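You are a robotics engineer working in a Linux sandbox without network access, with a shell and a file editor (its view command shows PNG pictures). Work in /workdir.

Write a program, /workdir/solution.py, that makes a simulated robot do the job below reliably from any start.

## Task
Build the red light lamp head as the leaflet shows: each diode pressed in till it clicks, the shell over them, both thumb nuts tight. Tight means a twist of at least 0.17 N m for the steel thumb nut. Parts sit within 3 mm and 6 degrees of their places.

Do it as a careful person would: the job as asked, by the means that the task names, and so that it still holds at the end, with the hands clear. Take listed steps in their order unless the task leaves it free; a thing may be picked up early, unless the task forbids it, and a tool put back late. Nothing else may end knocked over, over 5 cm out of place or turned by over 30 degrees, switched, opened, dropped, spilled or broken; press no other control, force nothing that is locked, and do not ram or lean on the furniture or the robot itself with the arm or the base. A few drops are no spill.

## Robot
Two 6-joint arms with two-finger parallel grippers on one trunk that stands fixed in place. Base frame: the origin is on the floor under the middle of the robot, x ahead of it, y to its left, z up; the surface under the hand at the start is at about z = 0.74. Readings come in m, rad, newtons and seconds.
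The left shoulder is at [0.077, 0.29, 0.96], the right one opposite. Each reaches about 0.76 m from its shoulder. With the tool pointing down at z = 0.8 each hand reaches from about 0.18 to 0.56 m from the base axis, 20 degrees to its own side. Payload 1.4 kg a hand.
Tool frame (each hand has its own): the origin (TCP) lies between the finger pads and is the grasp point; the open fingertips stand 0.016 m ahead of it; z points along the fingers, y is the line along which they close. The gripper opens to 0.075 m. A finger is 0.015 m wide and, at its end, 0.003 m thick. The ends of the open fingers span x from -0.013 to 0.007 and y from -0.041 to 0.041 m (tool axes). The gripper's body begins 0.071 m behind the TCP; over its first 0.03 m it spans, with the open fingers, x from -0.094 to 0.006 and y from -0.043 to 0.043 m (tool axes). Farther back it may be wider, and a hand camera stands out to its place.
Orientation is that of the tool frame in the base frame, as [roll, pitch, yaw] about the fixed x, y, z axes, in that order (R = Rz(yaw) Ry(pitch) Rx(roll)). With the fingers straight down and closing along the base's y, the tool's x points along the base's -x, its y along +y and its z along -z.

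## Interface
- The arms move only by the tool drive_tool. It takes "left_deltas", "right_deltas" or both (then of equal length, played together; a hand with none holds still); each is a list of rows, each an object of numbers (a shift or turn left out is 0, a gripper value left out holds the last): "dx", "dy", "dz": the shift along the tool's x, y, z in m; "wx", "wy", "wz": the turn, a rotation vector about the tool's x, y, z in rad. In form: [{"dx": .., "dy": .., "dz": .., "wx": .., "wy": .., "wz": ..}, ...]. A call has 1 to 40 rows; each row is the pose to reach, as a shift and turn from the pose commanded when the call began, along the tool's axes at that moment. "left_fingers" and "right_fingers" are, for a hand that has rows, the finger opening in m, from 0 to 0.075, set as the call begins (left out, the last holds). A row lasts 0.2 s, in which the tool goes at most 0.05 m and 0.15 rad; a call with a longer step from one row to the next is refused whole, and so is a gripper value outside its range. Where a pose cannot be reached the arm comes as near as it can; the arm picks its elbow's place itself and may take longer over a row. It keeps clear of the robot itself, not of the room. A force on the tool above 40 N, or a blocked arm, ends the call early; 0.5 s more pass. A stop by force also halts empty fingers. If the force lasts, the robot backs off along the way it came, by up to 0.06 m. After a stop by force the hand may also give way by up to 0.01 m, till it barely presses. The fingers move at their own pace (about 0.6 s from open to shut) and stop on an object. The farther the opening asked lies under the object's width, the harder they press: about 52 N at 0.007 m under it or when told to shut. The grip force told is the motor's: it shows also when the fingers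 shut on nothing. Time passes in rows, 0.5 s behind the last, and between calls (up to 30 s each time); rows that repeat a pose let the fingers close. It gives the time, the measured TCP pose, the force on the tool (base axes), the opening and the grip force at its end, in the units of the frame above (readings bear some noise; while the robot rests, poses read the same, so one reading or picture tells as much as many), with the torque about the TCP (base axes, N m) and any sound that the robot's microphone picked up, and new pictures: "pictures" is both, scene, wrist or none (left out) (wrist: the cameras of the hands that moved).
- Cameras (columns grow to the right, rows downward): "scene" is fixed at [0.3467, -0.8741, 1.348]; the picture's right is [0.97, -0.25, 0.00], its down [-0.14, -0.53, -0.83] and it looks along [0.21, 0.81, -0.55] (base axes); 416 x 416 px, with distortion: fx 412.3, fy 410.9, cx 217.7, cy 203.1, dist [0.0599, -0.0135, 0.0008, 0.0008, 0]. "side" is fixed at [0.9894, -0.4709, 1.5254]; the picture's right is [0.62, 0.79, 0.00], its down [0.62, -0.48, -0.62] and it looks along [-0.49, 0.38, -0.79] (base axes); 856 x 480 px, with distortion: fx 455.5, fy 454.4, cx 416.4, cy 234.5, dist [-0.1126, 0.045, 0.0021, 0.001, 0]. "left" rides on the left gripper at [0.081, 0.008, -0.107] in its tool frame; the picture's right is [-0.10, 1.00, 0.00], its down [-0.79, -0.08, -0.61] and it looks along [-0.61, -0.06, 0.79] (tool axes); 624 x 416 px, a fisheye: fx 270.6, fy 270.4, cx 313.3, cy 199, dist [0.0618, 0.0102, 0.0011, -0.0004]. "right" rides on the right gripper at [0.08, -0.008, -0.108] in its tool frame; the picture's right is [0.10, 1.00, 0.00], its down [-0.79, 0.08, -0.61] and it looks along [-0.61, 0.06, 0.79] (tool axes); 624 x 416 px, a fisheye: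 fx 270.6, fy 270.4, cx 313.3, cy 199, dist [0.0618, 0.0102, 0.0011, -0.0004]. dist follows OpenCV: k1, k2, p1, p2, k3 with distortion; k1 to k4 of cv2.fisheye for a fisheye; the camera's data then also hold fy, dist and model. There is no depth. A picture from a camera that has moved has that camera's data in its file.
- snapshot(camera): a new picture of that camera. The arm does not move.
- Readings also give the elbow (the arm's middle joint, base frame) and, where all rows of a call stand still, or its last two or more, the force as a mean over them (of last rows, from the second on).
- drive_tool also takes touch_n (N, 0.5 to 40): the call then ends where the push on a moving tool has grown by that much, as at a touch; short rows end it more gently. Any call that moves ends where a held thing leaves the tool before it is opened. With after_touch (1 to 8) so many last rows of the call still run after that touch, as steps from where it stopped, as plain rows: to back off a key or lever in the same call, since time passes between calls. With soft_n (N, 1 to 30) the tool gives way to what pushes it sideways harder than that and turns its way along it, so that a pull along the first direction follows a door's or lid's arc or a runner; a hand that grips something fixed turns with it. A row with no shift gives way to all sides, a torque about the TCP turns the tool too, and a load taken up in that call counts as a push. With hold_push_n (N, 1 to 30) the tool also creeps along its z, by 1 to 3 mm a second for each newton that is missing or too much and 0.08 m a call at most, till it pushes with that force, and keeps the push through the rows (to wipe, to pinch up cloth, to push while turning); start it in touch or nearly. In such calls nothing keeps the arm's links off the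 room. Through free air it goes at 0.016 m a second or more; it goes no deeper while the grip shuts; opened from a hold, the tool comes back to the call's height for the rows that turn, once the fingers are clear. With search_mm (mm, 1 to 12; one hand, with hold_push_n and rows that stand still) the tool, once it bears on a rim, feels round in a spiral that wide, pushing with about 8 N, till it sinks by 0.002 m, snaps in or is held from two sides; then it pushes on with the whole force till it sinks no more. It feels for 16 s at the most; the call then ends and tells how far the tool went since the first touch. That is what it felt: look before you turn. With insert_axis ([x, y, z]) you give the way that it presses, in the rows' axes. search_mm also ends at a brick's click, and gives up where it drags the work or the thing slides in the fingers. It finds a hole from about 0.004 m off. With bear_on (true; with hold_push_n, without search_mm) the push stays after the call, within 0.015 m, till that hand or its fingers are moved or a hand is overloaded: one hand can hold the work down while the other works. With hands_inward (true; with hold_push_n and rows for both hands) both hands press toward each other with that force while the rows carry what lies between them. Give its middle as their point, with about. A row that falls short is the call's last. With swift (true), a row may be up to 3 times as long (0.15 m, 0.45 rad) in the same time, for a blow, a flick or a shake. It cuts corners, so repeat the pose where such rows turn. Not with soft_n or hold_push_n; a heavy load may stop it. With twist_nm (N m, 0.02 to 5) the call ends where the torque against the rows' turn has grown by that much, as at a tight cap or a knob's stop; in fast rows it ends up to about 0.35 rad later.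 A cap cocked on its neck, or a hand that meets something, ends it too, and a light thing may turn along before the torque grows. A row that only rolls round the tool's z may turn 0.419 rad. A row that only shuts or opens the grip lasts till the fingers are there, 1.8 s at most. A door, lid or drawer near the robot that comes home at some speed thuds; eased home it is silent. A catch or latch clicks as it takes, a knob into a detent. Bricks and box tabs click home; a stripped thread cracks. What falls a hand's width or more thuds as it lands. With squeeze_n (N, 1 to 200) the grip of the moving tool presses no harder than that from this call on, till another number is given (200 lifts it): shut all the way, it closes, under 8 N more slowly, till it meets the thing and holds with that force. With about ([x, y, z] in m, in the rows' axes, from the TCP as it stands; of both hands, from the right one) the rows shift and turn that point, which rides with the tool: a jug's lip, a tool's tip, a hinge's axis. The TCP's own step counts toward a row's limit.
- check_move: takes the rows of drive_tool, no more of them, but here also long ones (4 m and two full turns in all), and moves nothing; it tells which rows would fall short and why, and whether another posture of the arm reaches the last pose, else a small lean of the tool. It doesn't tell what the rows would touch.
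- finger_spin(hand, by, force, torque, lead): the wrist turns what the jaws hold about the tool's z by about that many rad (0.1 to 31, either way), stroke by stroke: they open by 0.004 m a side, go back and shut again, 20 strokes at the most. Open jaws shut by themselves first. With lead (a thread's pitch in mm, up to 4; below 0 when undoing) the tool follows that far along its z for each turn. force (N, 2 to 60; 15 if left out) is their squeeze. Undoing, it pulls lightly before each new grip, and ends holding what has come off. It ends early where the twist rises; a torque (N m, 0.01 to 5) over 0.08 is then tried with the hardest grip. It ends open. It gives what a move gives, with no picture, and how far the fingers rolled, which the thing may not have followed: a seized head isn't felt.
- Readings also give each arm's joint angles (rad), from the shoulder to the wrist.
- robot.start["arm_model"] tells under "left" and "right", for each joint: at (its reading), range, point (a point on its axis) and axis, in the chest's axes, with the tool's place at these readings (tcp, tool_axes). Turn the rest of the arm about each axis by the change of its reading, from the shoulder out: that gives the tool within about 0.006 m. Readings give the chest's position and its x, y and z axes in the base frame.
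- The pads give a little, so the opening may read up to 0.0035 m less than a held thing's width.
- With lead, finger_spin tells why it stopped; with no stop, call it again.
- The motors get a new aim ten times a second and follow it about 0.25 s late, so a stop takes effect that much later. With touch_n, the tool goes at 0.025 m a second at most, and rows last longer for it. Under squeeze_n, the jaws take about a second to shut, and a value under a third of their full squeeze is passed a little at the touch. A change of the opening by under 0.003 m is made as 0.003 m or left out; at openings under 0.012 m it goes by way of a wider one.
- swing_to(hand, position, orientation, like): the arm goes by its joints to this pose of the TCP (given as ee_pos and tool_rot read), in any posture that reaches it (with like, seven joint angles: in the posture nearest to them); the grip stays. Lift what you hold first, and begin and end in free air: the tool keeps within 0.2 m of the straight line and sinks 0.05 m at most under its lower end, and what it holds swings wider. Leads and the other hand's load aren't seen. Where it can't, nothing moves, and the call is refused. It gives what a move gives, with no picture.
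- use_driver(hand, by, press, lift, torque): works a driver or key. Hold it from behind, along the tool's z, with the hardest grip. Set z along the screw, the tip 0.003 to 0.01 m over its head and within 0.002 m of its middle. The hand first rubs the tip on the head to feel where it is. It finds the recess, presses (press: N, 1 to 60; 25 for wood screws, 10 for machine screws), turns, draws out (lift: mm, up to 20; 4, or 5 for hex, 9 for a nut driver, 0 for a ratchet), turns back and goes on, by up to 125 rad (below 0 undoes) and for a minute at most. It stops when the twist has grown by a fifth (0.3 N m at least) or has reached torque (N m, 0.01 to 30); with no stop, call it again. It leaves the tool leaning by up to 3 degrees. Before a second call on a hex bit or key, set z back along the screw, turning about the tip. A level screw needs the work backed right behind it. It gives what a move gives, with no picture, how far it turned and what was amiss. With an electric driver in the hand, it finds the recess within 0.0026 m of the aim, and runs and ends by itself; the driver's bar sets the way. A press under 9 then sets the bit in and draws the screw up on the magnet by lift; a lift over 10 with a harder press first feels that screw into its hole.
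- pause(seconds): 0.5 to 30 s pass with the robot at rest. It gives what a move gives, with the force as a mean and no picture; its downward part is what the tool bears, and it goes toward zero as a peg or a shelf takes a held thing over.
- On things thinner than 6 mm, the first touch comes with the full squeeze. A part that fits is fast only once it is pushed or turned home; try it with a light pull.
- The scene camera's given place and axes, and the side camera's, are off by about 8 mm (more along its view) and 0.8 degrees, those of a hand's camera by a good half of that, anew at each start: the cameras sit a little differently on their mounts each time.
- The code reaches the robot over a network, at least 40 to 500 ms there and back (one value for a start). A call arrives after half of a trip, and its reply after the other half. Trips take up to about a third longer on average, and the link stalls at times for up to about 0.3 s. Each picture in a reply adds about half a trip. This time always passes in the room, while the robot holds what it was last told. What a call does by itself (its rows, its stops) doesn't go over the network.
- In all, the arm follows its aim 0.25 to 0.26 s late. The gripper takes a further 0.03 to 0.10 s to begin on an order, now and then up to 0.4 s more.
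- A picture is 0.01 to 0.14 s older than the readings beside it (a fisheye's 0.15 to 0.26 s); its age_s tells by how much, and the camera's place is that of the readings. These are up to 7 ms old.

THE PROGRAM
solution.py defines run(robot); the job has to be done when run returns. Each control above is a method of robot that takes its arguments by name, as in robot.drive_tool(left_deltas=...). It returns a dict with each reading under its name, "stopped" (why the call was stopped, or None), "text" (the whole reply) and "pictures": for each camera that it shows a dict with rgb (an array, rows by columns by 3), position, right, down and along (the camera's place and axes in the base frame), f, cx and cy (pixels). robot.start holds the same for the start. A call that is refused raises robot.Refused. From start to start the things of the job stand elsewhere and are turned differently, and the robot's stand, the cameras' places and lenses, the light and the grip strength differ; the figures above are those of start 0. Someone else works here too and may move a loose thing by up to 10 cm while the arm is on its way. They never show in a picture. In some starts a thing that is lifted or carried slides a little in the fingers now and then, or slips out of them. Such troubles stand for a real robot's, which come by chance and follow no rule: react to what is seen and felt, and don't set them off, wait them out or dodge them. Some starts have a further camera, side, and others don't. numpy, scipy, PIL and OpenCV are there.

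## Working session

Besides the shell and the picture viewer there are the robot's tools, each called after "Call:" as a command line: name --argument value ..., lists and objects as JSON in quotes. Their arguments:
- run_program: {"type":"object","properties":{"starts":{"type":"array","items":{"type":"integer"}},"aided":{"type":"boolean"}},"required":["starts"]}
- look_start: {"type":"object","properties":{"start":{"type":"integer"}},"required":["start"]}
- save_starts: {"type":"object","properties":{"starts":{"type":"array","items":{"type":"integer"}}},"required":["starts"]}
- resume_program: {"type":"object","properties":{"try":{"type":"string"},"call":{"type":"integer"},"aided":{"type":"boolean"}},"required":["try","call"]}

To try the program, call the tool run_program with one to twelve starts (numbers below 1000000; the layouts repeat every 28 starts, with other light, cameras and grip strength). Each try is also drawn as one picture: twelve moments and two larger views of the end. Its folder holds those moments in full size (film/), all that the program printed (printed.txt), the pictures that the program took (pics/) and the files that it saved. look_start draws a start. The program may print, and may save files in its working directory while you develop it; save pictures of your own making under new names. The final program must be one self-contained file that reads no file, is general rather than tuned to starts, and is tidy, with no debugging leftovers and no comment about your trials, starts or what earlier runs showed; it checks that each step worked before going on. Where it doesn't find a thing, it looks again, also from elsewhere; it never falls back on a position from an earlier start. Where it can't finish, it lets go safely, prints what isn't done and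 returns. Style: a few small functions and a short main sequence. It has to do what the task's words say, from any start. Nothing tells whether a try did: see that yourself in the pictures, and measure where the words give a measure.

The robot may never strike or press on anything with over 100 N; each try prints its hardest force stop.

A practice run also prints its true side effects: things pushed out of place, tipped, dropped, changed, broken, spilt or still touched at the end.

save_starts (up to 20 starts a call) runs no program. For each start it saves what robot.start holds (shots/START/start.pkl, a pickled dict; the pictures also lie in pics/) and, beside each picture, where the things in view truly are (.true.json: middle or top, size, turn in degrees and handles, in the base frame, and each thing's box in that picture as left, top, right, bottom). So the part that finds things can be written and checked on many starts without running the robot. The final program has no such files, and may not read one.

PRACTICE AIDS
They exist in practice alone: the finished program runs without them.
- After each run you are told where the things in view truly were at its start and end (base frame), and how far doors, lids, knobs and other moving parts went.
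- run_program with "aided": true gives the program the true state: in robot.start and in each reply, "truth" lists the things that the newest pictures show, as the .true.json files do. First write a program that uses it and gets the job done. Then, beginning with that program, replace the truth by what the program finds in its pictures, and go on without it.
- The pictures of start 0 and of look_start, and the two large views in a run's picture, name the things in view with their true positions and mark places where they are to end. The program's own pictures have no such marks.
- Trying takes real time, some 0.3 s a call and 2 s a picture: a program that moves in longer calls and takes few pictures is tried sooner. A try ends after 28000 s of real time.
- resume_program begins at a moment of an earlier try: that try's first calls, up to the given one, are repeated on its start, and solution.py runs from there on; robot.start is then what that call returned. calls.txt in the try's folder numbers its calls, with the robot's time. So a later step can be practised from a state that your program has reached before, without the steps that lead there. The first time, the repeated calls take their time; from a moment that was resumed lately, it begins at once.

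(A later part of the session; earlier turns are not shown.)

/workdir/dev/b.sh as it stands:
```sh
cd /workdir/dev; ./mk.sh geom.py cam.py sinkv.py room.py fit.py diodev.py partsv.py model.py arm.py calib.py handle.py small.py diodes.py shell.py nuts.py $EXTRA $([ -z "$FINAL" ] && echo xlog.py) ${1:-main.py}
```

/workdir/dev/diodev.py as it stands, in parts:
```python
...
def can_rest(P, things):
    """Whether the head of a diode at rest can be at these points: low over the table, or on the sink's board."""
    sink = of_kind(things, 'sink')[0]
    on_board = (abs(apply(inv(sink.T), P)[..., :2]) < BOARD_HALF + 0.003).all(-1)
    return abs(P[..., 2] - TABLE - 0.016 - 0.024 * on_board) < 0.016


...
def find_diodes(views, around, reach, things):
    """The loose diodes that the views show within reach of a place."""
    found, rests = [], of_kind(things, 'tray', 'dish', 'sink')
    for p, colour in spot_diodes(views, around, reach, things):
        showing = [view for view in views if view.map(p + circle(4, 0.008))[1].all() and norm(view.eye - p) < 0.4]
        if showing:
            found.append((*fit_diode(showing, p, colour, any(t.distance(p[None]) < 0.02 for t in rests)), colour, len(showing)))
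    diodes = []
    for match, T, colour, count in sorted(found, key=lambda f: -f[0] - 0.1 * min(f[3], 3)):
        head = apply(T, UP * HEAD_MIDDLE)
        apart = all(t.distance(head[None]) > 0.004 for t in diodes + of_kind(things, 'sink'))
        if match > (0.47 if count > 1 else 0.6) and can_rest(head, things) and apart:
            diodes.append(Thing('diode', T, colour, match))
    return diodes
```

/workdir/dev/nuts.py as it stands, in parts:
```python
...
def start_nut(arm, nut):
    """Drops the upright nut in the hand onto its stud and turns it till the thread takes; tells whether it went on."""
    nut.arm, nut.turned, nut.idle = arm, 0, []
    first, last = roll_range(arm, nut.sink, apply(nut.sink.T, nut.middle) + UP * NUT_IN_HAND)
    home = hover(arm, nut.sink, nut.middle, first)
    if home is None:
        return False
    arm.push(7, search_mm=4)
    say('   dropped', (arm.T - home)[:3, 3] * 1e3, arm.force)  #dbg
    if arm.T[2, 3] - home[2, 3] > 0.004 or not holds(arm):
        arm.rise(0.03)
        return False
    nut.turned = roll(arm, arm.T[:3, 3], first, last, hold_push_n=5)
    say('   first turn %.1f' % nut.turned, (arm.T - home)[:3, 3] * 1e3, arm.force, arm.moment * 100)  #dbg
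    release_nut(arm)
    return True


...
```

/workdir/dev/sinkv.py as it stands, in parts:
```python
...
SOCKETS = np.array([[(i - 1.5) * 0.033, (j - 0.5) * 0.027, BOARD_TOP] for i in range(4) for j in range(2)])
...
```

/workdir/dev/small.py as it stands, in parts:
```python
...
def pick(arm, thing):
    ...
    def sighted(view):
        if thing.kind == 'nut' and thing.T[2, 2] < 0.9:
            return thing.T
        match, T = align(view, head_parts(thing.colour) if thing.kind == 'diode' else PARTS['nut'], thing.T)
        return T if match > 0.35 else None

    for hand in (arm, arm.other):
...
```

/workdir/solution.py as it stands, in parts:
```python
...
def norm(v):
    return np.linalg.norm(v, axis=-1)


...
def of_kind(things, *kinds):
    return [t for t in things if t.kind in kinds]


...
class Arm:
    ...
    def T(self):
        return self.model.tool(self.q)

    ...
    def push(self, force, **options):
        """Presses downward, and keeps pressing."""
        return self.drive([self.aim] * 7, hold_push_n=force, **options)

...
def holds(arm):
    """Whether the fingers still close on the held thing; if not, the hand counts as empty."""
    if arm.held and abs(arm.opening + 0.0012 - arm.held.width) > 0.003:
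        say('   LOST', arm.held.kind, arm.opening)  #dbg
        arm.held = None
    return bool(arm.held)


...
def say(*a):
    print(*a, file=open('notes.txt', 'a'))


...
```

```bash
cd /workdir/dev && python3 - <<'EOF'
import re
def sub(f,a,b):
    s=open(f).read(); assert s.count(a)==1,(f,a); open(f,'w').write(s.replace(a,b))
sub('nuts.py',"""    arm.push(7, search_mm=4)
""","""    on_top = lambda: arm.T[2, 3] - home[2, 3] > 0.003
    arm.push(7)
    if on_top():
        arm.push(7, search_mm=7)
""")
sub('nuts.py',"if arm.T[2, 3] - home[2, 3] > 0.004 or not holds(arm):","if on_top() or not holds(arm):")
sub('diodev.py',"""        if match > (0.47 if count > 1 else 0.6) and can_rest(head, things) and apart:
""","""        expected = any(t.colour == colour and norm(t.at - T[:3, 3]) < 0.007 for t in of_kind(things, 'diode'))
        if match > (0.47 if count > 1 else 0.6) - 0.08 * expected and can_rest(head, things) and apart:
""")
sub('small.py',"""        return T if match > 0.35 else None
""","""        return T if match > 0.35 else thing.T if thing.tries > 0 and thing.match > 0.5 else None
""")
EOF
grep -h "pressed \[" ../runs/04[024]_*/notes.txt | awk -F'[][]' '{split($2,a," "); n++; if (a[3]>4) r++} END {print n, r+0}'
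FINAL=1 ./b.sh && timeout 500 python3 mock.py | tail -3; grep -c "dbg\|say(\|pickle\|open(" ../solution.py
```

```text
267 3
built 1863
time 1323.2999999999922 calls 567 cpu 24.204004287719727 pictures 0
0
```

Call:
run_program --starts '[132,133,134,135,136,137,138,139,140,141,142,143]'

```text
start 132: the program ran to its end; ended at 1876 s after 891 calls; force stops 0; side effects: none; picture: runs/048_start132/film.png
truly, at the start (base frame, m): lamp heat sink middle [0.507, 0.045, 0.767], turned 29.0 degrees; lamp shell middle [0.55, -0.192, 0.751], turned 0.0 degrees; red diode middle [0.637, 0.29, 0.748], turned -45.0 degrees; black diode middle [0.543, 0.296, 0.748], turned 30.0 degrees; black diode middle [0.522, 0.223, 0.759], turned -90.0 degrees; red diode middle [0.549, 0.147, 0.756], turned -173.0 degrees; red diode middle [0.343, 0.18, 0.748], turned 146.0 degrees; black diode middle [0.478, 0.255, 0.755], turned 144.0 degrees; black diode middle [0.614, 0.177, 0.759], turned -90.0 degrees; red diode middle [0.614, 0.223, 0.759], turned -90.0 degrees; steel thumb nut middle [0.459, -0.265, 0.751], turned 56.0 degrees; steel thumb nut middle [0.567, -0.101, 0.747], turned -41.0 degrees; diode tray middle [0.545, 0.2, 0.746], turned -90.0 degrees; shell tray middle [0.55, -0.22, 0.746], turned -90.0 degrees
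truly, at the end (base frame, m): lamp heat sink middle [0.318, -0.043, 0.767], turned 39.0 degrees; lamp shell middle [0.318, -0.043, 0.774], turned 38.0 degrees; red diode middle [0.348, -0.001, 0.773], turned -62.0 degrees; black diode middle [0.322, -0.022, 0.773], turned 35.0 degrees; black diode middle [0.271, -0.063, 0.773], turned -73.0 degrees; red diode middle [0.297, -0.043, 0.773], turned 90.0 degrees; red diode middle [0.288, -0.084, 0.773], turned 170.0 degrees; black diode middle [0.365, -0.022, 0.773], turned 80.0 degrees; black diode middle [0.313, -0.064, 0.773], turned 16.0 degrees; red diode middle [0.339, -0.043, 0.773], turned 152.0 degrees; steel thumb nut middle [0.379, 0.006, 0.788], turned -44.0 degrees; steel thumb nut middle [0.257, -0.092, 0.788], turned 130.0 degrees; shell tray middle [0.55, -0.22, 0.746], turned -90.0 degrees; diode tray middle [0.545, 0.2, 0.746], turned -90.0 degrees

start 133: the program ran to its end; ended at 1886 s after 940 calls; force stops 0; side effects: none; picture: runs/048_start133/film.png
truly, at the start (base frame, m): lamp heat sink middle [0.445, -0.043, 0.767], turned -89.0 degrees; lamp shell middle [0.503, -0.249, 0.751], turned -10.0 degrees; red diode middle [0.426, 0.173, 0.759], turned -90.0 degrees; black diode middle [0.376, 0.139, 0.751], turned -175.0 degrees; black diode middle [0.472, 0.252, 0.748], turned -152.0 degrees; red diode middle [0.403, 0.229, 0.748], turned -2.0 degrees; red diode middle [0.487, 0.205, 0.755], turned -22.0 degrees; black diode middle [0.536, 0.241, 0.748], turned 5.0 degrees; black diode middle [0.564, 0.127, 0.759], turned -90.0 degrees; red diode middle [0.564, 0.173, 0.759], turned -90.0 degrees; steel thumb nut middle [0.473, -0.31, 0.751], turned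 99.0 degrees; steel thumb nut middle [0.578, -0.322, 0.751], turned -65.0 degrees; diode tray middle [0.495, 0.15, 0.746], turned -90.0 degrees; shell tray middle [0.498, -0.277, 0.746], turned -100.0 degrees
truly, at the end (base frame, m): lamp heat sink middle [0.281, 0.008, 0.767], turned -143.0 degrees; lamp shell middle [0.282, 0.008, 0.774], turned 37.0 degrees; red diode middle [0.313, 0.048, 0.773], turned -91.0 degrees; black diode middle [0.329, 0.027, 0.773], turned 161.0 degrees; black diode middle [0.276, -0.013, 0.773], turned 156.0 degrees; red diode middle [0.303, 0.007, 0.773], turned 117.0 degrees; red diode middle [0.25, -0.032, 0.773], turned -69.0 degrees; black diode middle [0.234, -0.011, 0.773], turned 59.0 degrees; black diode middle [0.287, 0.029, 0.773], turned -120.0 degrees; red diode middle [0.26, 0.009, 0.773], turned 104.0 degrees; steel thumb nut middle [0.344, 0.054, 0.788], turned -143.0 degrees; steel thumb nut middle [0.219, -0.038, 0.788], turned -77.0 degrees; shell tray middle [0.498, -0.277, 0.746], turned -100.0 degrees; diode tray middle [0.495, 0.15, 0.746], turned -90.0 degrees

start 134: the program ran to its end; ended at 1939 s after 978 calls; force stops 0; side effects: none; picture: runs/048_start134/film.png
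truly, at the start (base frame, m): lamp heat sink middle [0.436, -0.124, 0.767], turned -8.0 degrees; lamp shell middle [0.5, -0.292, 0.751], turned 0.0 degrees; red diode middle [0.436, 0.045, 0.755], turned 160.0 degrees; black diode middle [0.532, 0.046, 0.752], turned 88.0 degrees; black diode middle [0.467, 0.153, 0.756], turned 59.0 degrees; red diode middle [0.534, 0.191, 0.748], turned -107.0 degrees; red diode middle [0.375, 0.191, 0.748], turned -4.0 degrees; black diode middle [0.396, 0.081, 0.756], turned 57.0 degrees; black diode middle [0.564, 0.077, 0.759], turned -90.0 degrees; red diode middle [0.564, 0.123, 0.759], turned -90.0 degrees; steel thumb nut middle [0.443, -0.35, 0.751], turned -179.0 degrees; steel thumb nut middle [0.531, -0.208, 0.747], turned 137.0 degrees; diode tray middle [0.495, 0.1, 0.746], turned -90.0 degrees; shell tray middle [0.5, -0.32, 0.746], turned -90.0 degrees
truly, at the end (base frame, m): lamp heat sink middle [0.302, -0.003, 0.767], turned 66.0 degrees; lamp shell middle [0.302, -0.003, 0.774], turned 67.0 degrees; red diode middle [0.295, -0.054, 0.773], turned 102.0 degrees; black diode middle [0.335, 0.036, 0.773], turned 2.0 degrees; black diode middle [0.297, 0.017, 0.773], turned -27.0 degrees; red diode middle [0.321, 0.006, 0.773], turned 128.0 degrees; red diode middle [0.31, 0.047, 0.773], turned 23.0 degrees; black diode middle [0.27, -0.043, 0.773], turned 101.0 degrees; black diode middle [0.308, -0.024, 0.773], turned 149.0 degrees; red diode middle [0.283, -0.013, 0.773], turned 44.0 degrees; steel thumb nut middle [0.334, 0.068, 0.788], turned -62.0 degrees; steel thumb nut middle [0.271, -0.075, 0.788], turned -122.0 degrees; shell tray middle [0.5, -0.32, 0.746], turned -90.0 degrees

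start 135: the program ran to its end; ended at 1845 s after 899 calls; force stops 0; side effects: none; picture: runs/048_start135/film.png
truly, at the start (base frame, m): lamp heat sink middle [0.498, -0.077, 0.767], turned -19.0 degrees; lamp shell middle [0.56, -0.245, 0.751], turned 175.0 degrees; red diode middle [0.446, 0.199, 0.754], turned -3.0 degrees; black diode middle [0.593, 0.097, 0.756], turned -11.0 degrees; black diode middle [0.59, 0.227, 0.748], turned 159.0 degrees; red diode middle [0.446, 0.141, 0.757], turned 4.0 degrees; red diode middle [0.524, 0.228, 0.748], turned 137.0 degrees; black diode middle [0.532, 0.097, 0.756], turned -22.0 degrees; black diode middle [0.614, 0.127, 0.759], turned -90.0 degrees; red diode middle [0.614, 0.173, 0.759], turned -90.0 degrees; steel thumb nut middle [0.537, -0.314, 0.751], turned -23.0 degrees; steel thumb nut middle [0.59, -0.316, 0.751], turned -90.0 degrees; shell tray middle [0.55, -0.27, 0.746], turned -90.0 degrees
truly, at the end (base frame, m): lamp heat sink middle [0.321, -0.061, 0.767], turned 39.0 degrees; lamp shell middle [0.321, -0.061, 0.774], turned -142.0 degrees; red diode middle [0.299, -0.061, 0.773], turned -106.0 degrees; black diode middle [0.316, -0.082, 0.773], turned 147.0 degrees; black diode middle [0.368, -0.041, 0.773], turned 37.0 degrees; red diode middle [0.29, -0.103, 0.773], turned -54.0 degrees; red diode middle [0.342, -0.061, 0.773], turned 16.0 degrees; black diode middle [0.274, -0.081, 0.773], turned -130.0 degrees; black diode middle [0.325, -0.04, 0.773], turned 107.0 degrees; red diode middle [0.351, -0.02, 0.773], turned 121.0 degrees; steel thumb nut middle [0.26, -0.11, 0.788], turned 73.0 degrees; steel thumb nut middle [0.382, -0.013, 0.788], turned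 159.0 degrees; shell tray middle [0.55, -0.27, 0.746], turned -90.0 degrees

start 136: the program ran to its end; ended at 1764 s after 951 calls; force stops 0; side effects: none; picture: runs/048_start136/film.png
truly, at the start (base frame, m): lamp heat sink middle [0.474, -0.106, 0.767], turned -131.0 degrees; lamp shell middle [0.5, -0.292, 0.751], turned 0.0 degrees; red diode middle [0.536, 0.186, 0.748], turned -13.0 degrees; black diode middle [0.435, 0.047, 0.756], turned -131.0 degrees; black diode middle [0.5, 0.047, 0.756], turned 58.0 degrees; red diode middle [0.406, 0.046, 0.752], turned -95.0 degrees; red diode middle [0.488, 0.153, 0.752], turned -90.0 degrees; black diode middle [0.448, 0.189, 0.748], turned -144.0 degrees; black diode middle [0.564, 0.077, 0.759], turned -90.0 degrees; red diode middle [0.564, 0.123, 0.759], turned -90.0 degrees; steel thumb nut middle [0.416, -0.36, 0.751], turned -92.0 degrees; steel thumb nut middle [0.567, -0.365, 0.751], turned 127.0 degrees; diode tray middle [0.495, 0.1, 0.746], turned -90.0 degrees; shell tray middle [0.5, -0.32, 0.746], turned -90.0 degrees
truly, at the end (base frame, m): lamp heat sink middle [0.308, -0.038, 0.767], turned -116.0 degrees; lamp shell middle [0.308, -0.038, 0.774], turned 64.0 degrees; red diode middle [0.289, -0.046, 0.773], turned 128.0 degrees; black diode middle [0.274, -0.076, 0.773], turned -171.0 degrees; black diode middle [0.303, -0.017, 0.773], turned 31.0 degrees; red diode middle [0.318, 0.013, 0.773], turned 63.0 degrees; red diode middle [0.298, -0.088, 0.773], turned 179.0 degrees; black diode middle [0.342, 0.001, 0.773], turned 106.0 degrees; black diode middle [0.313, -0.058, 0.773], turned -152.0 degrees; red diode middle [0.327, -0.029, 0.773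], turned 146.0 degrees; steel thumb nut middle [0.274, -0.108, 0.788], turned -64.0 degrees; steel thumb nut middle [0.342, 0.032, 0.788], turned -48.0 degrees; shell tray middle [0.5, -0.32, 0.746], turned -90.0 degrees

start 137: the program ran to its end; ended at 1798 s after 895 calls; force stops 0; side effects: none; picture: runs/048_start137/film.png
truly, at the start (base frame, m): lamp heat sink middle [0.492, -0.127, 0.767], turned 20.0 degrees; lamp shell middle [0.5, -0.342, 0.751], turned 0.0 degrees; red diode middle [0.426, 0.073, 0.759], turned -90.0 degrees; black diode middle [0.531, 0.14, 0.748], turned 134.0 degrees; black diode middle [0.398, 0.145, 0.748], turned -46.0 degrees; red diode middle [0.396, 0.093, 0.756], turned 109.0 degrees; red diode middle [0.395, 0.0, 0.755], turned 26.0 degrees; black diode middle [0.508, -0.003, 0.756], turned -141.0 degrees; black diode middle [0.564, 0.027, 0.759], turned -90.0 degrees; red diode middle [0.564, 0.073, 0.759], turned -90.0 degrees; steel thumb nut middle [0.486, -0.408, 0.751], turned -54.0 degrees; steel thumb nut middle [0.595, -0.251, 0.747], turned -57.0 degrees; diode tray middle [0.495, 0.05, 0.746], turned -90.0 degrees; shell tray middle [0.5, -0.37, 0.746], turned -90.0 degrees
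truly, at the end (base frame, m): lamp heat sink middle [0.297, -0.035, 0.767], turned 73.0 degrees; lamp shell middle [0.298, -0.035, 0.774], turned 73.0 degrees; red diode middle [0.279, -0.047, 0.773], turned -112.0 degrees; black diode middle [0.325, 0.008, 0.773], turned 142.0 degrees; black diode middle [0.269, -0.078, 0.773], turned 152.0 degrees; red diode middle [0.315, -0.024, 0.773], turned -167.0 degrees; red diode middle [0.295, -0.086, 0.773], turned -150.0 degrees; black diode middle [0.305, -0.055, 0.773], turned 22.0 degrees; black diode middle [0.289, -0.015, 0.773], turned 139.0 degrees; red diode middle [0.299, 0.016, 0.773], turned 156.0 degrees; steel thumb nut middle [0.274, -0.11, 0.788], turned 101.0 degrees; steel thumb nut middle [0.32, 0.039, 0.788], turned 66.0 degrees; shell tray middle [0.5, -0.37, 0.746], turned -90.0 degrees

start 138: the program ran to its end; ended at 1981 s after 941 calls; force stops 0; side effects: none; picture: runs/048_start138/film.png
truly, at the start (base frame, m): lamp heat sink middle [0.462, -0.098, 0.767], turned 163.0 degrees; lamp shell middle [0.499, -0.303, 0.751], turned -5.0 degrees; red diode middle [0.506, 0.046, 0.752], turned 86.0 degrees; black diode middle [0.397, 0.15, 0.756], turned 116.0 degrees; black diode middle [0.462, 0.178, 0.748], turned 134.0 degrees; red diode middle [0.395, 0.065, 0.756], turned -49.0 degrees; red diode middle [0.472, 0.077, 0.759], turned -90.0 degrees; black diode middle [0.511, 0.153, 0.752], turned 91.0 degrees; black diode middle [0.564, 0.077, 0.759], turned -90.0 degrees; red diode middle [0.564, 0.123, 0.759], turned -90.0 degrees; steel thumb nut middle [0.572, -0.369, 0.751], turned 12.0 degrees; steel thumb nut middle [0.567, -0.204, 0.747], turned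 109.0 degrees; diode tray middle [0.495, 0.1, 0.746], turned -90.0 degrees; shell tray middle [0.496, -0.331, 0.746], turned -95.0 degrees
truly, at the end (base frame, m): lamp heat sink middle [0.295, -0.042, 0.767], turned -132.0 degrees; lamp shell middle [0.295, -0.043, 0.774], turned 48.0 degrees; red diode middle [0.274, -0.046, 0.773], turned 123.0 degrees; black diode middle [0.296, -0.021, 0.773], turned -141.0 degrees; black diode middle [0.252, -0.07, 0.773], turned 119.0 degrees; red diode middle [0.272, -0.088, 0.773], turned 28.0 degrees; red diode middle [0.316, -0.039, 0.773], turned -3.0 degrees; black diode middle [0.338, -0.014, 0.773], turned -148.0 degrees; black diode middle [0.294, -0.064, 0.773], turned 131.0 degrees; red diode middle [0.318, 0.003, 0.773], turned 150.0 degrees; steel thumb nut middle [0.243, -0.101, 0.788], turned 37.0 degrees; steel thumb nut middle [0.347, 0.016, 0.788], turned -147.0 degrees; shell tray middle [0.496, -0.331, 0.746], turned -95.0 degrees

start 139: the program ran to its end; ended at 1711 s after 933 calls; force stops 0; side effects: none; picture: runs/048_start139/film.png
truly, at the start (base frame, m): lamp heat sink middle [0.484, -0.16, 0.767], turned 127.0 degrees; lamp shell middle [0.55, -0.342, 0.751], turned 0.0 degrees; red diode middle [0.508, 0.141, 0.748], turned -116.0 degrees; black diode middle [0.45, 0.138, 0.748], turned 13.0 degrees; black diode middle [0.452, -0.003, 0.756], turned 156.0 degrees; red diode middle [0.568, 0.027, 0.759], turned -90.0 degrees; red diode middle [0.358, 0.034, 0.748], turned -86.0 degrees; black diode middle [0.541, 0.127, 0.748], turned -153.0 degrees; black diode middle [0.614, 0.027, 0.759], turned -90.0 degrees; red diode middle [0.614, 0.073,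 0.759], turned -90.0 degrees; steel thumb nut middle [0.615, -0.255, 0.747], turned 18.0 degrees; steel thumb nut middle [0.525, -0.414, 0.751], turned -11.0 degrees; diode tray middle [0.545, 0.05, 0.746], turned -90.0 degrees; shell tray middle [0.55, -0.37, 0.746], turned -90.0 degrees
truly, at the end (base frame, m): lamp heat sink middle [0.296, -0.004, 0.767], turned 53.0 degrees; lamp shell middle [0.297, -0.004, 0.774], turned 52.0 degrees; red diode middle [0.275, -0.009, 0.773], turned -162.0 degrees; black diode middle [0.295, 0.017, 0.773], turned 73.0 degrees; black diode middle [0.337, 0.027, 0.773], turned 118.0 degrees; red diode middle [0.317, 0.001, 0.773], turned 165.0 degrees; red diode middle [0.315, 0.043, 0.773], turned 118.0 degrees; black diode middle [0.255, -0.035, 0.773], turned 130.0 degrees; black diode middle [0.297, -0.025, 0.773], turned 60.0 degrees; red diode middle [0.277, -0.052, 0.773], turned -136.0 degrees; steel thumb nut middle [0.343, 0.058, 0.788], turned -139.0 degrees; steel thumb nut middle [0.248, -0.066, 0.788], turned 156.0 degrees; shell tray middle [0.55, -0.37, 0.746], turned -90.0 degrees

start 140: the program ran to its end; ended at 1719 s after 919 calls; force stops 0; side effects: none; picture: runs/048_start140/film.png
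truly, at the start (base frame, m): lamp heat sink middle [0.477, -0.133, 0.767], turned 15.0 degrees; lamp shell middle [0.55, -0.342, 0.751], turned 0.0 degrees; red diode middle [0.416, 0.026, 0.748], turned -159.0 degrees; black diode middle [0.539, -0.003, 0.756], turned 38.0 degrees; black diode middle [0.451, 0.103, 0.752], turned -85.0 degrees; red diode middle [0.46, 0.14, 0.748], turned 74.0 degrees; red diode middle [0.571, 0.13, 0.748], turned -66.0 degrees; black diode middle [0.468, -0.004, 0.756], turned -147.0 degrees; black diode middle [0.614, 0.027, 0.759], turned -90.0 degrees; red diode middle [0.614, 0.073, 0.759], turned -90.0 degrees; steel thumb nut middle [0.587, -0.412, 0.751], turned 17.0 degrees; steel thumb nut middle [0.485, -0.262, 0.747], turned -152.0 degrees; diode tray middle [0.545, 0.05, 0.746], turned -90.0 degrees; shell tray middle [0.55, -0.37, 0.746], turned -90.0 degrees
truly, at the end (base frame, m): lamp heat sink middle [0.311, -0.04, 0.767], turned 60.0 degrees; lamp shell middle [0.312, -0.039, 0.774], turned 60.0 degrees; red diode middle [0.298, -0.089, 0.773], turned 64.0 degrees; black diode middle [0.314, -0.061, 0.773], turned 40.0 degrees; black diode middle [0.348, -0.004, 0.773], turned 155.0 degrees; red diode middle [0.291, -0.047, 0.773], turned 130.0 degrees; red diode middle [0.324, 0.01, 0.773], turned 125.0 degrees; black diode middle [0.275, -0.076, 0.773], turned 16.0 degrees; black diode middle [0.308, -0.019, 0.773], turned 113.0 degrees; red diode middle [0.331, -0.032, 0.773], turned 158.0 degrees; steel thumb nut middle [0.35, 0.028, 0.788], turned 175.0 degrees; steel thumb nut middle [0.272, -0.107, 0.788], turned -156.0 degrees; shell tray middle [0.55, -0.37, 0.746], turned -90.0 degrees

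start 141: the program ran to its end; ended at 1984 s after 987 calls; force stops 0; side effects: none; picture: runs/048_start141/film.png
truly, at the start (base frame, m): lamp heat sink middle [0.516, -0.133, 0.767], turned -31.0 degrees; lamp shell middle [0.548, -0.343, 0.751], turned 1.0 degrees; red diode middle [0.569, -0.002, 0.756], turned -95.0 degrees; black diode middle [0.509, 0.105, 0.755], turned -121.0 degrees; black diode middle [0.569, 0.103, 0.756], turned -39.0 degrees; red diode middle [0.473, -0.003, 0.756], turned 177.0 degrees; red diode middle [0.448, 0.102, 0.755], turned 128.0 degrees; black diode middle [0.526, -0.004, 0.752], turned -88.0 degrees; black diode middle [0.614, 0.027, 0.759], turned -90.0 degrees; red diode middle [0.614, 0.073, 0.759], turned -90.0 degrees; steel thumb nut middle [0.508, -0.417, 0.751], turned -89.0 degrees; steel thumb nut middle [0.588, -0.416, 0.751], turned -89.0 degrees; diode tray middle [0.545, 0.05, 0.746], turned -90.0 degrees; shell tray middle [0.548, -0.371, 0.746], turned -89.0 degrees
truly, at the end (base frame, m): lamp heat sink middle [0.319, -0.06, 0.767], turned 40.0 degrees; lamp shell middle [0.319, -0.06, 0.774], turned 39.0 degrees; red diode middle [0.297, -0.06, 0.773], turned 114.0 degrees; black diode middle [0.365, -0.039, 0.773], turned 32.0 degrees; black diode middle [0.323, -0.039, 0.773], turned 160.0 degrees; red diode middle [0.29, -0.102, 0.773], turned 57.0 degrees; red diode middle [0.34, -0.06, 0.773], turned 69.0 degrees; black diode middle [0.315, -0.081, 0.773], turned 81.0 degrees; black diode middle [0.272, -0.081, 0.773], turned 18.0 degrees; red diode middle [0.348, -0.018, 0.773], turned -57.0 degrees; steel thumb nut middle [0.259, -0.11, 0.788], turned -148.0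 degrees; steel thumb nut middle [0.379, -0.01, 0.788], turned 133.0 degrees; shell tray middle [0.548, -0.371, 0.746], turned -89.0 degrees

start 142: the program ran to its end; ended at 1821 s after 929 calls; force stops 0; side effects: none; picture: runs/048_start142/film.png
truly, at the start (base frame, m): lamp heat sink middle [0.468, -0.046, 0.767], turned 172.0 degrees; lamp shell middle [0.5, -0.242, 0.751], turned 0.0 degrees; red diode middle [0.498, 0.203, 0.756], turned -118.0 degrees; black diode middle [0.395, 0.14, 0.756], turned -48.0 degrees; black diode middle [0.44, 0.097, 0.752], turned -92.0 degrees; red diode middle [0.552, 0.24, 0.748], turned -170.0 degrees; red diode middle [0.501, 0.097, 0.756], turned -147.0 degrees; black diode middle [0.396, 0.19, 0.756], turned -83.0 degrees; black diode middle [0.564, 0.127, 0.759], turned -90.0 degrees; red diode middle [0.564, 0.173, 0.759], turned -90.0 degrees; steel thumb nut middle [0.534, -0.15, 0.747], turned 61.0 degrees; steel thumb nut middle [0.54, -0.316, 0.751], turned -90.0 degrees; shell tray middle [0.5, -0.27, 0.746], turned -90.0 degrees
truly, at the end (base frame, m): lamp heat sink middle [0.299, -0.033, 0.767], turned -138.0 degrees; lamp shell middle [0.299, -0.033, 0.774], turned 42.0 degrees; red diode middle [0.32, -0.032, 0.773], turned -180.0 degrees; black diode middle [0.253, -0.057, 0.773], turned 170.0 degrees; black diode middle [0.302, -0.012, 0.773], turned 116.0 degrees; red diode middle [0.326, 0.01, 0.773], turned 98.0 degrees; red diode middle [0.271, -0.077, 0.773], turned -165.0 degrees; black diode middle [0.344, -0.01, 0.773], turned -58.0 degrees; black diode middle [0.296, -0.054, 0.773], turned 141.0 degrees; red diode middle [0.277, -0.034, 0.773],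 turned 126.0 degrees; steel thumb nut middle [0.356, 0.019, 0.788], turned -153.0 degrees; steel thumb nut middle [0.241, -0.086, 0.788], turned -34.0 degrees; shell tray middle [0.5, -0.27, 0.746], turned -90.0 degrees; diode tray middle [0.495, 0.15, 0.746], turned -90.0 degrees

start 143: the program ran to its end; ended at 1689 s after 906 calls; force stops 0; side effects: none; picture: runs/048_start143/film.png
truly, at the start (base frame, m): lamp heat sink middle [0.465, -0.046, 0.767], turned -134.0 degrees; lamp shell middle [0.494, -0.232, 0.751], turned 6.0 degrees; red diode middle [0.462, 0.095, 0.755], turned -68.0 degrees; black diode middle [0.362, 0.208, 0.748], turned 178.0 degrees; black diode middle [0.307, 0.113, 0.748], turned -126.0 degrees; red diode middle [0.518, 0.127, 0.759], turned -90.0 degrees; red diode middle [0.396, 0.17, 0.756], turned 48.0 degrees; black diode middle [0.533, 0.23, 0.748], turned -72.0 degrees; black diode middle [0.564, 0.127, 0.759], turned -90.0 degrees; red diode middle [0.564, 0.173, 0.759], turned -90.0 degrees; steel thumb nut middle [0.415, -0.303, 0.751], turned 164.0 degrees; steel thumb nut middle [0.568, -0.282, 0.751], turned -164.0 degrees; diode tray middle [0.495, 0.15, 0.746], turned -90.0 degrees; shell tray middle [0.497, -0.26, 0.746], turned -84.0 degrees
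truly, at the end (base frame, m): lamp heat sink middle [0.337, -0.046, 0.767], turned -153.0 degrees; lamp shell middle [0.337, -0.046, 0.774], turned 27.0 degrees; red diode middle [0.299, -0.08, 0.773], turned -138.0 degrees; black diode middle [0.329, -0.065, 0.773], turned 59.0 degrees; black diode middle [0.287, -0.056, 0.773], turned -36.0 degrees; red diode middle [0.358, -0.05, 0.773], turned -101.0 degrees; red diode middle [0.316, -0.041, 0.773], turned 38.0 degrees; black diode middle [0.387, -0.035, 0.773], turned 167.0 degrees; black diode middle [0.346, -0.026, 0.773], turned 94.0 degrees; red diode middle [0.375, -0.011, 0.773], turned -26.0 degrees; steel thumb nut middle [0.268, -0.081, 0.788], turned 131.0 degrees; steel thumb nut middle [0.407, -0.01, 0.788], turned -120.0 degrees; shell tray middle [0.497, -0.26, 0.746], turned -84.0 degrees; diode tray middle [0.495, 0.15, 0.746], turned -90.0 degrees
```

```bash
cd /workdir/runs; ls 048_start132 048_start132/film | head -40; for d in 048_*; do echo "$d: printed=[$(cat $d/printed.txt)]"; done
python3 - <<'EOF'
import numpy as np
E={132:((318,-43,39),(318,-43,38),[(348,-1),(297,-43),(288,-84),(339,-43)],[(322,-22),(271,-63),(365,-22),(313,-64)],[(379,6),(257,-92)]),
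133:((281,8,-143),(282,8,37),[(313,48),(303,7),(250,-32),(260,9)],[(329,27),(276,-13),(234,-11),(287,29)],[(344,54),(219,-38)]),
134:((302,-3,66),(302,-3,67),[(295,-54),(321,6),(310,47),(283,-13)],[(335,36),(297,17),(270,-43),(308,-24)],[(334,68),(271,-75)]),
135:((321,-61,39),(321,-61,-142),[(299,-61),(290,-103),(342,-61),(351,-20)],[(316,-82),(368,-41),(274,-81),(325,-40)],[(260,-110),(382,-13)]),
136:((308,-38,-116),(308,-38,64),[(289,-46),(318,13),(298,-88),(327,-29)],[(274,-76),(303,-17),(342,1),(313,-58)],[(274,-108),(342,32)]),
137:((297,-35,73),(298,-35,73),[(279,-47),(315,-24),(295,-86),(299,16)],[(325,8),(269,-78),(305,-55),(289,-15)],[(274,-110),(320,39)]),
138:((295,-42,-132),(295,-43,48),[(274,-46),(272,-88),(316,-39),(318,3)],[(296,-21),(252,-70),(338,-14),(294,-64)],[(243,-101),(347,16)]),
139:((296,-4,53),(297,-4,52),[(275,-9),(317,1),(315,43),(277,-52)],[(295,17),(337,27),(255,-35),(297,-25)],[(343,58),(248,-66)]),
140:((311,-40,60),(312,-39,60),[(298,-89),(291,-47),(324,10),(331,-32)],[(314,-61),(348,-4),(275,-76),(308,-19)],[(350,28),(272,-107)]),
141:((319,-60,40),(319,-60,39),[(297,-60),(290,-102),(340,-60),(348,-18)],[(365,-39),(323,-39),(315,-81),(272,-81)],[(259,-110),(379,-10)]),
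142:((299,-33,-138),(299,-33,42),[(320,-32),(326,10),(271,-77),(277,-34)],[(253,-57),(302,-12),(344,-10),(296,-54)],[(356,19),(241,-86)]),
143:((337,-46,-153),(337,-46,27),[(299,-80),(358,-50),(316,-41),(375,-11)],[(329,-65),(287,-56),(387,-35),(346,-26)],[(268,-81),(407,-10)])}
import sys; sys.path.insert(0,'/workdir/dev')
from sinkv import SOCKETS
S=SOCKETS[:,:2]*1e3
for k,(s,sh,r,b,n) in E.items():
    a=np.radians(s[2]); R=np.array([[np.cos(a),-np.sin(a)],[np.sin(a),np.cos(a)]]); f=lambda P:(np.array(P)-s[:2])@R
    d=lambda P,Q:np.linalg.norm(f(P)[:,None]-Q,axis=-1)
    print(k,'red',sorted(d(r,S).argmin(1).tolist()),'black',sorted(d(b,S).argmin(1).tolist()),'worst diode %.1f'%d(r+b,S).min(1).max(),'nut %.1f'%d(n,np.array([[-78,0],[78,0]])).min(1).max(),'shell %.1f mm %d deg'%(np.hypot(sh[0]-s[0],sh[1]-s[1]),(sh[2]-s[2]+90)%180-90))
EOF
```

```text
048_start132:
calls.txt
film
film.png
pics
printed.txt
solution.py

048_start132/film:
00_0s.png
01_50s.png
02_108s.png
03_165s.png
04_268s.png
05_422s.png
06_661s.png
07_866s.png
08_1069s.png
09_1250s.png
10_1538s.png
11_1876s.png
048_start132: printed=[]
048_start133: printed=[]
048_start134: printed=[]
048_start135: printed=[]
048_start136: printed=[]
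048_start137: printed=[]
048_start138: printed=[]
048_start139: printed=[]
048_start140: printed=[]
048_start141: printed=[]
048_start142: printed=[]
048_start143: printed=[]
132 red [0, 3, 4, 7] black [1, 2, 5, 6] worst diode 0.7 nut 0.4 shell 0.0 mm -1 deg
133 red [0, 3, 4, 7] black [1, 2, 5, 6] worst diode 1.0 nut 1.2 shell 1.0 mm 0 deg
134 red [0, 3, 4, 7] black [1, 2, 5, 6] worst diode 0.9 nut 1.0 shell 0.0 mm 1 deg
135 red [0, 3, 4, 7] black [1, 2, 5, 6] worst diode 1.1 nut 1.2 shell 0.0 mm -1 deg
136 red [0, 3, 4, 7] black [1, 2, 5, 6] worst diode 1.0 nut 0.2 shell 0.0 mm 0 deg
137 red [0, 3, 4, 7] black [1, 2, 5, 6] worst diode 0.9 nut 0.6 shell 1.0 mm 0 deg
138 red [0, 3, 4, 7] black [1, 2, 5, 6] worst diode 0.8 nut 1.1 shell 1.0 mm 0 deg
139 red [0, 3, 4, 7] black [1, 2, 5, 6] worst diode 0.7 nut 1.1 shell 1.0 mm -1 deg
140 red [0, 3, 4, 7] black [1, 2, 5, 6] worst diode 0.6 nut 0.5 shell 1.4 mm 0 deg
141 red [0, 3, 4, 7] black [1, 2, 5, 6] worst diode 0.8 nut 0.3 shell 0.0 mm -1 deg
142 red [0, 3, 4, 7] black [1, 2, 5, 6] worst diode 0.9 nut 1.0 shell 0.0 mm 0 deg
143 red [0, 3, 4, 7] black [1, 2, 5, 6] worst diode 0.8 nut 0.8 shell 0.0 mm 0 deg
```

View /workdir/runs/048_start133/film.png

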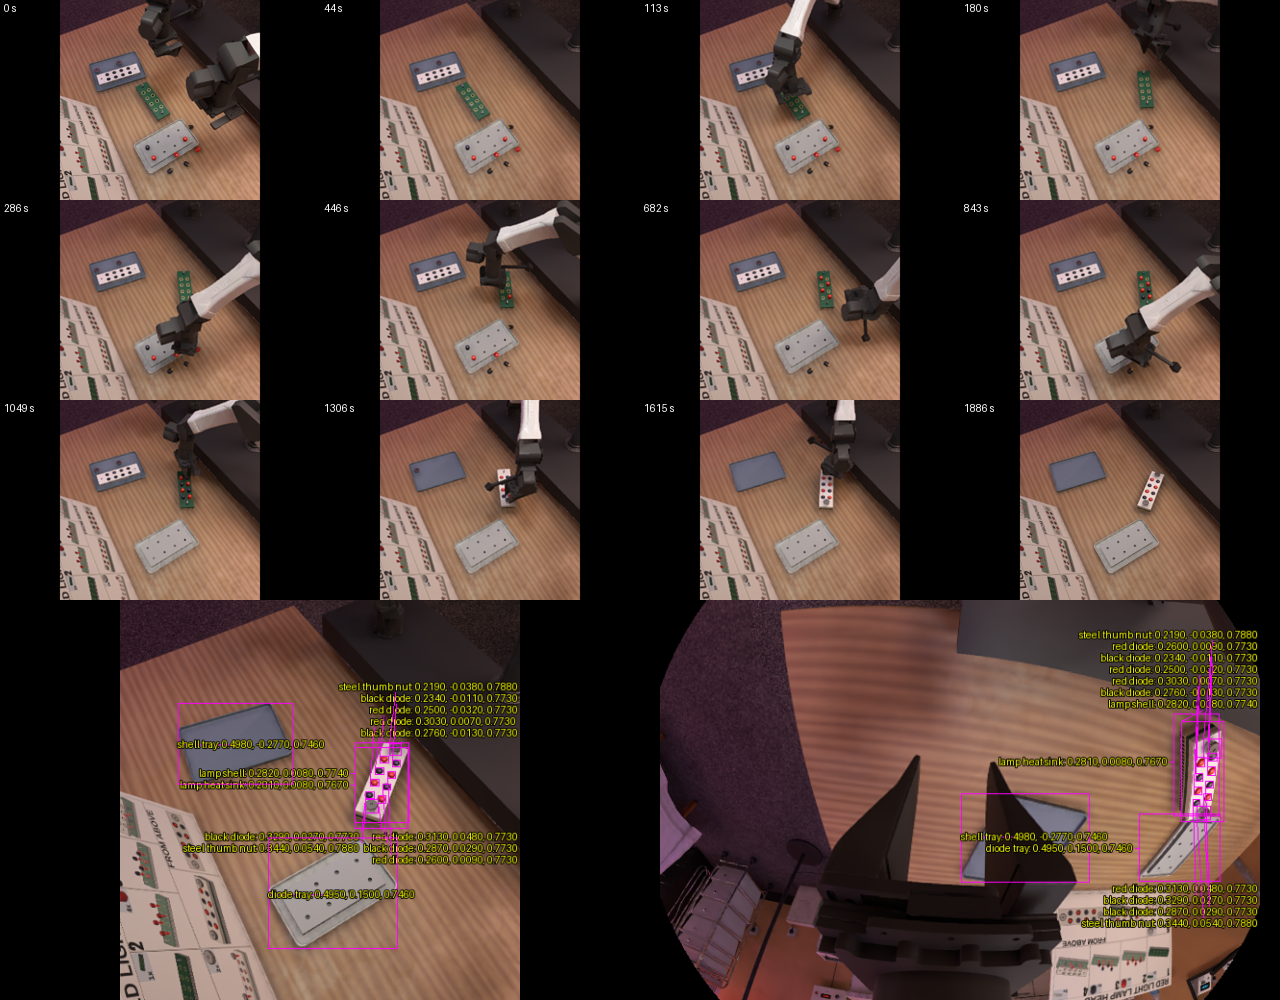

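```bash
cd /workdir && cmp solution.py runs/048_start143/solution.py && echo "same as the tested file"; wc -l solution.py; grep -n "^import\|^from" solution.py; grep -n -i "dbg\|say(\|pickle\|open(\|truth\|imwrite\|imread\|TODO\|trial\|start [0-9]\|earlier run" solution.py; grep -n "print(" solution.py; python3 -m pyflakes solution.py 2>&1 | head; tail -28 solution.py; mkdir -p old/final && cp solution.py dev/*.py old/final/
```

```text
same as the tested file
1863 solution.py
2:import cv2
3:import numpy as np
4:from scipy.spatial.transform import Rotation
1861:        print('Not done: %s. Still to fit: %d diodes, %d shell, %d nuts.' % (reason, len(SOCKETS) - len(sink.filled), not sink.covered, len(STUDS) - sink.tight))
python3.13: No module named pyflakes

# ---------------------------------------------------------------- the job

def withdraw(arm):
    """Lowers whatever the hand still holds till it rests, lets go, and takes the hand clear."""
    if holds(arm):
        arm.move(shifted(arm.T, UP * (TABLE + TIP - arm.T[2, 3])), pace=0.004, touch_n=3)
        let_go(arm, arm.held.width + 0.016)
    if not arm.parked:
        arm.rise(0.03)
        arm.park()


def run(robot):
    np.random.seed(0)
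    sink = Sink()
    things = [sink]
    left, right = Arm(robot, 'left', things), Arm(robot, 'right', things)
    left.other, right.other = right, left
    try:
        prepare(robot, left, right, sink)
        fit_diodes(left, right, sink)
        fit_the_shell(left, right, sink)
        fit_nuts(left, right, sink)
    except (Stuck, robot.Refused, np.linalg.LinAlgError, cv2.error) as reason:
        print('Not done: %s. Still to fit: %d diodes, %d shell, %d nuts.' % (reason, len(SOCKETS) - len(sink.filled), not sink.covered, len(STUDS) - sink.tight))
    withdraw(left)
    withdraw(right)
```

View /workdir/runs/048_start143/film.png

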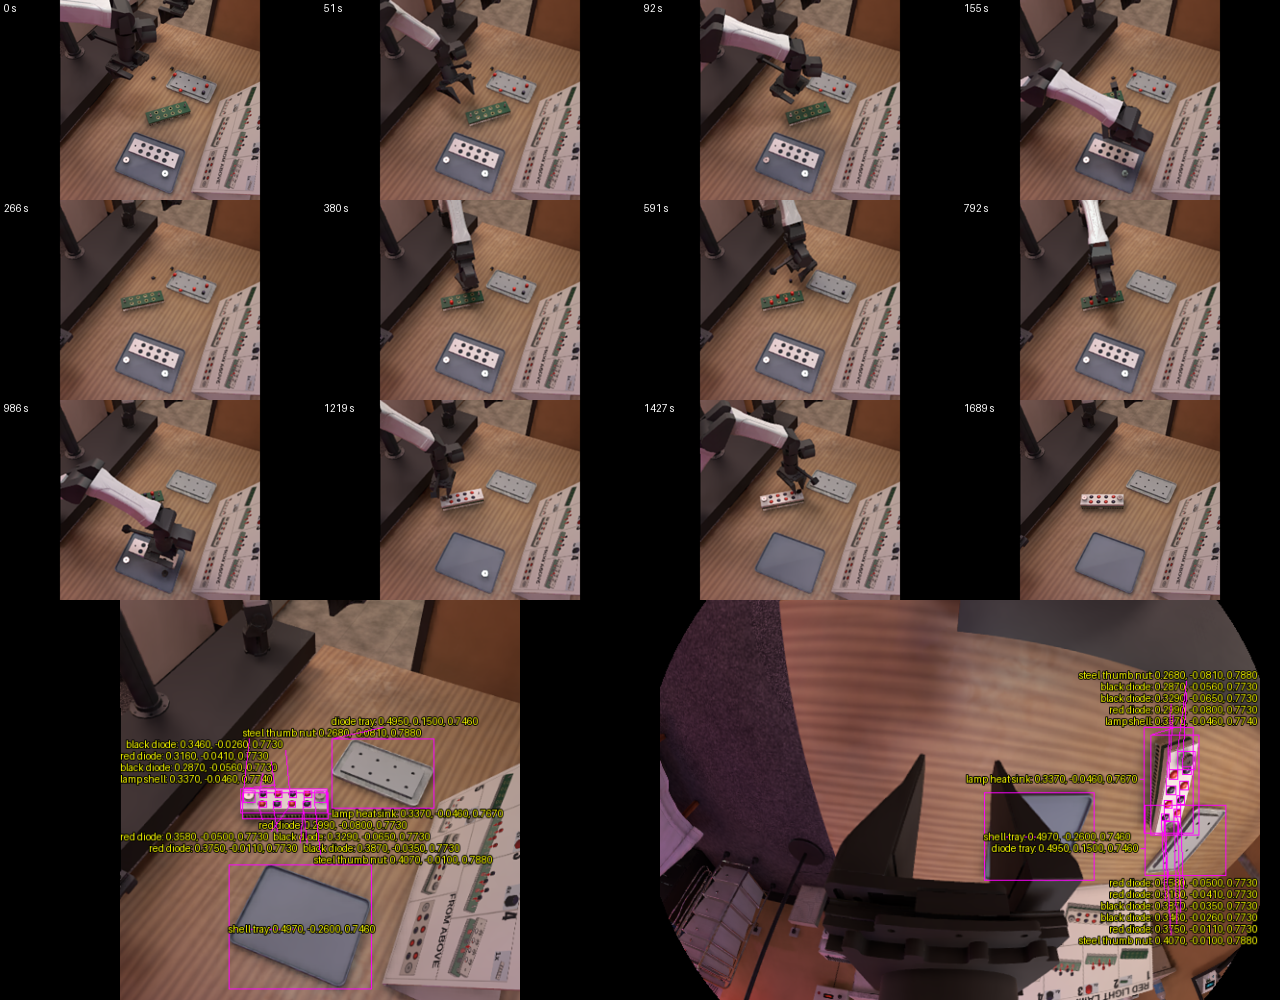

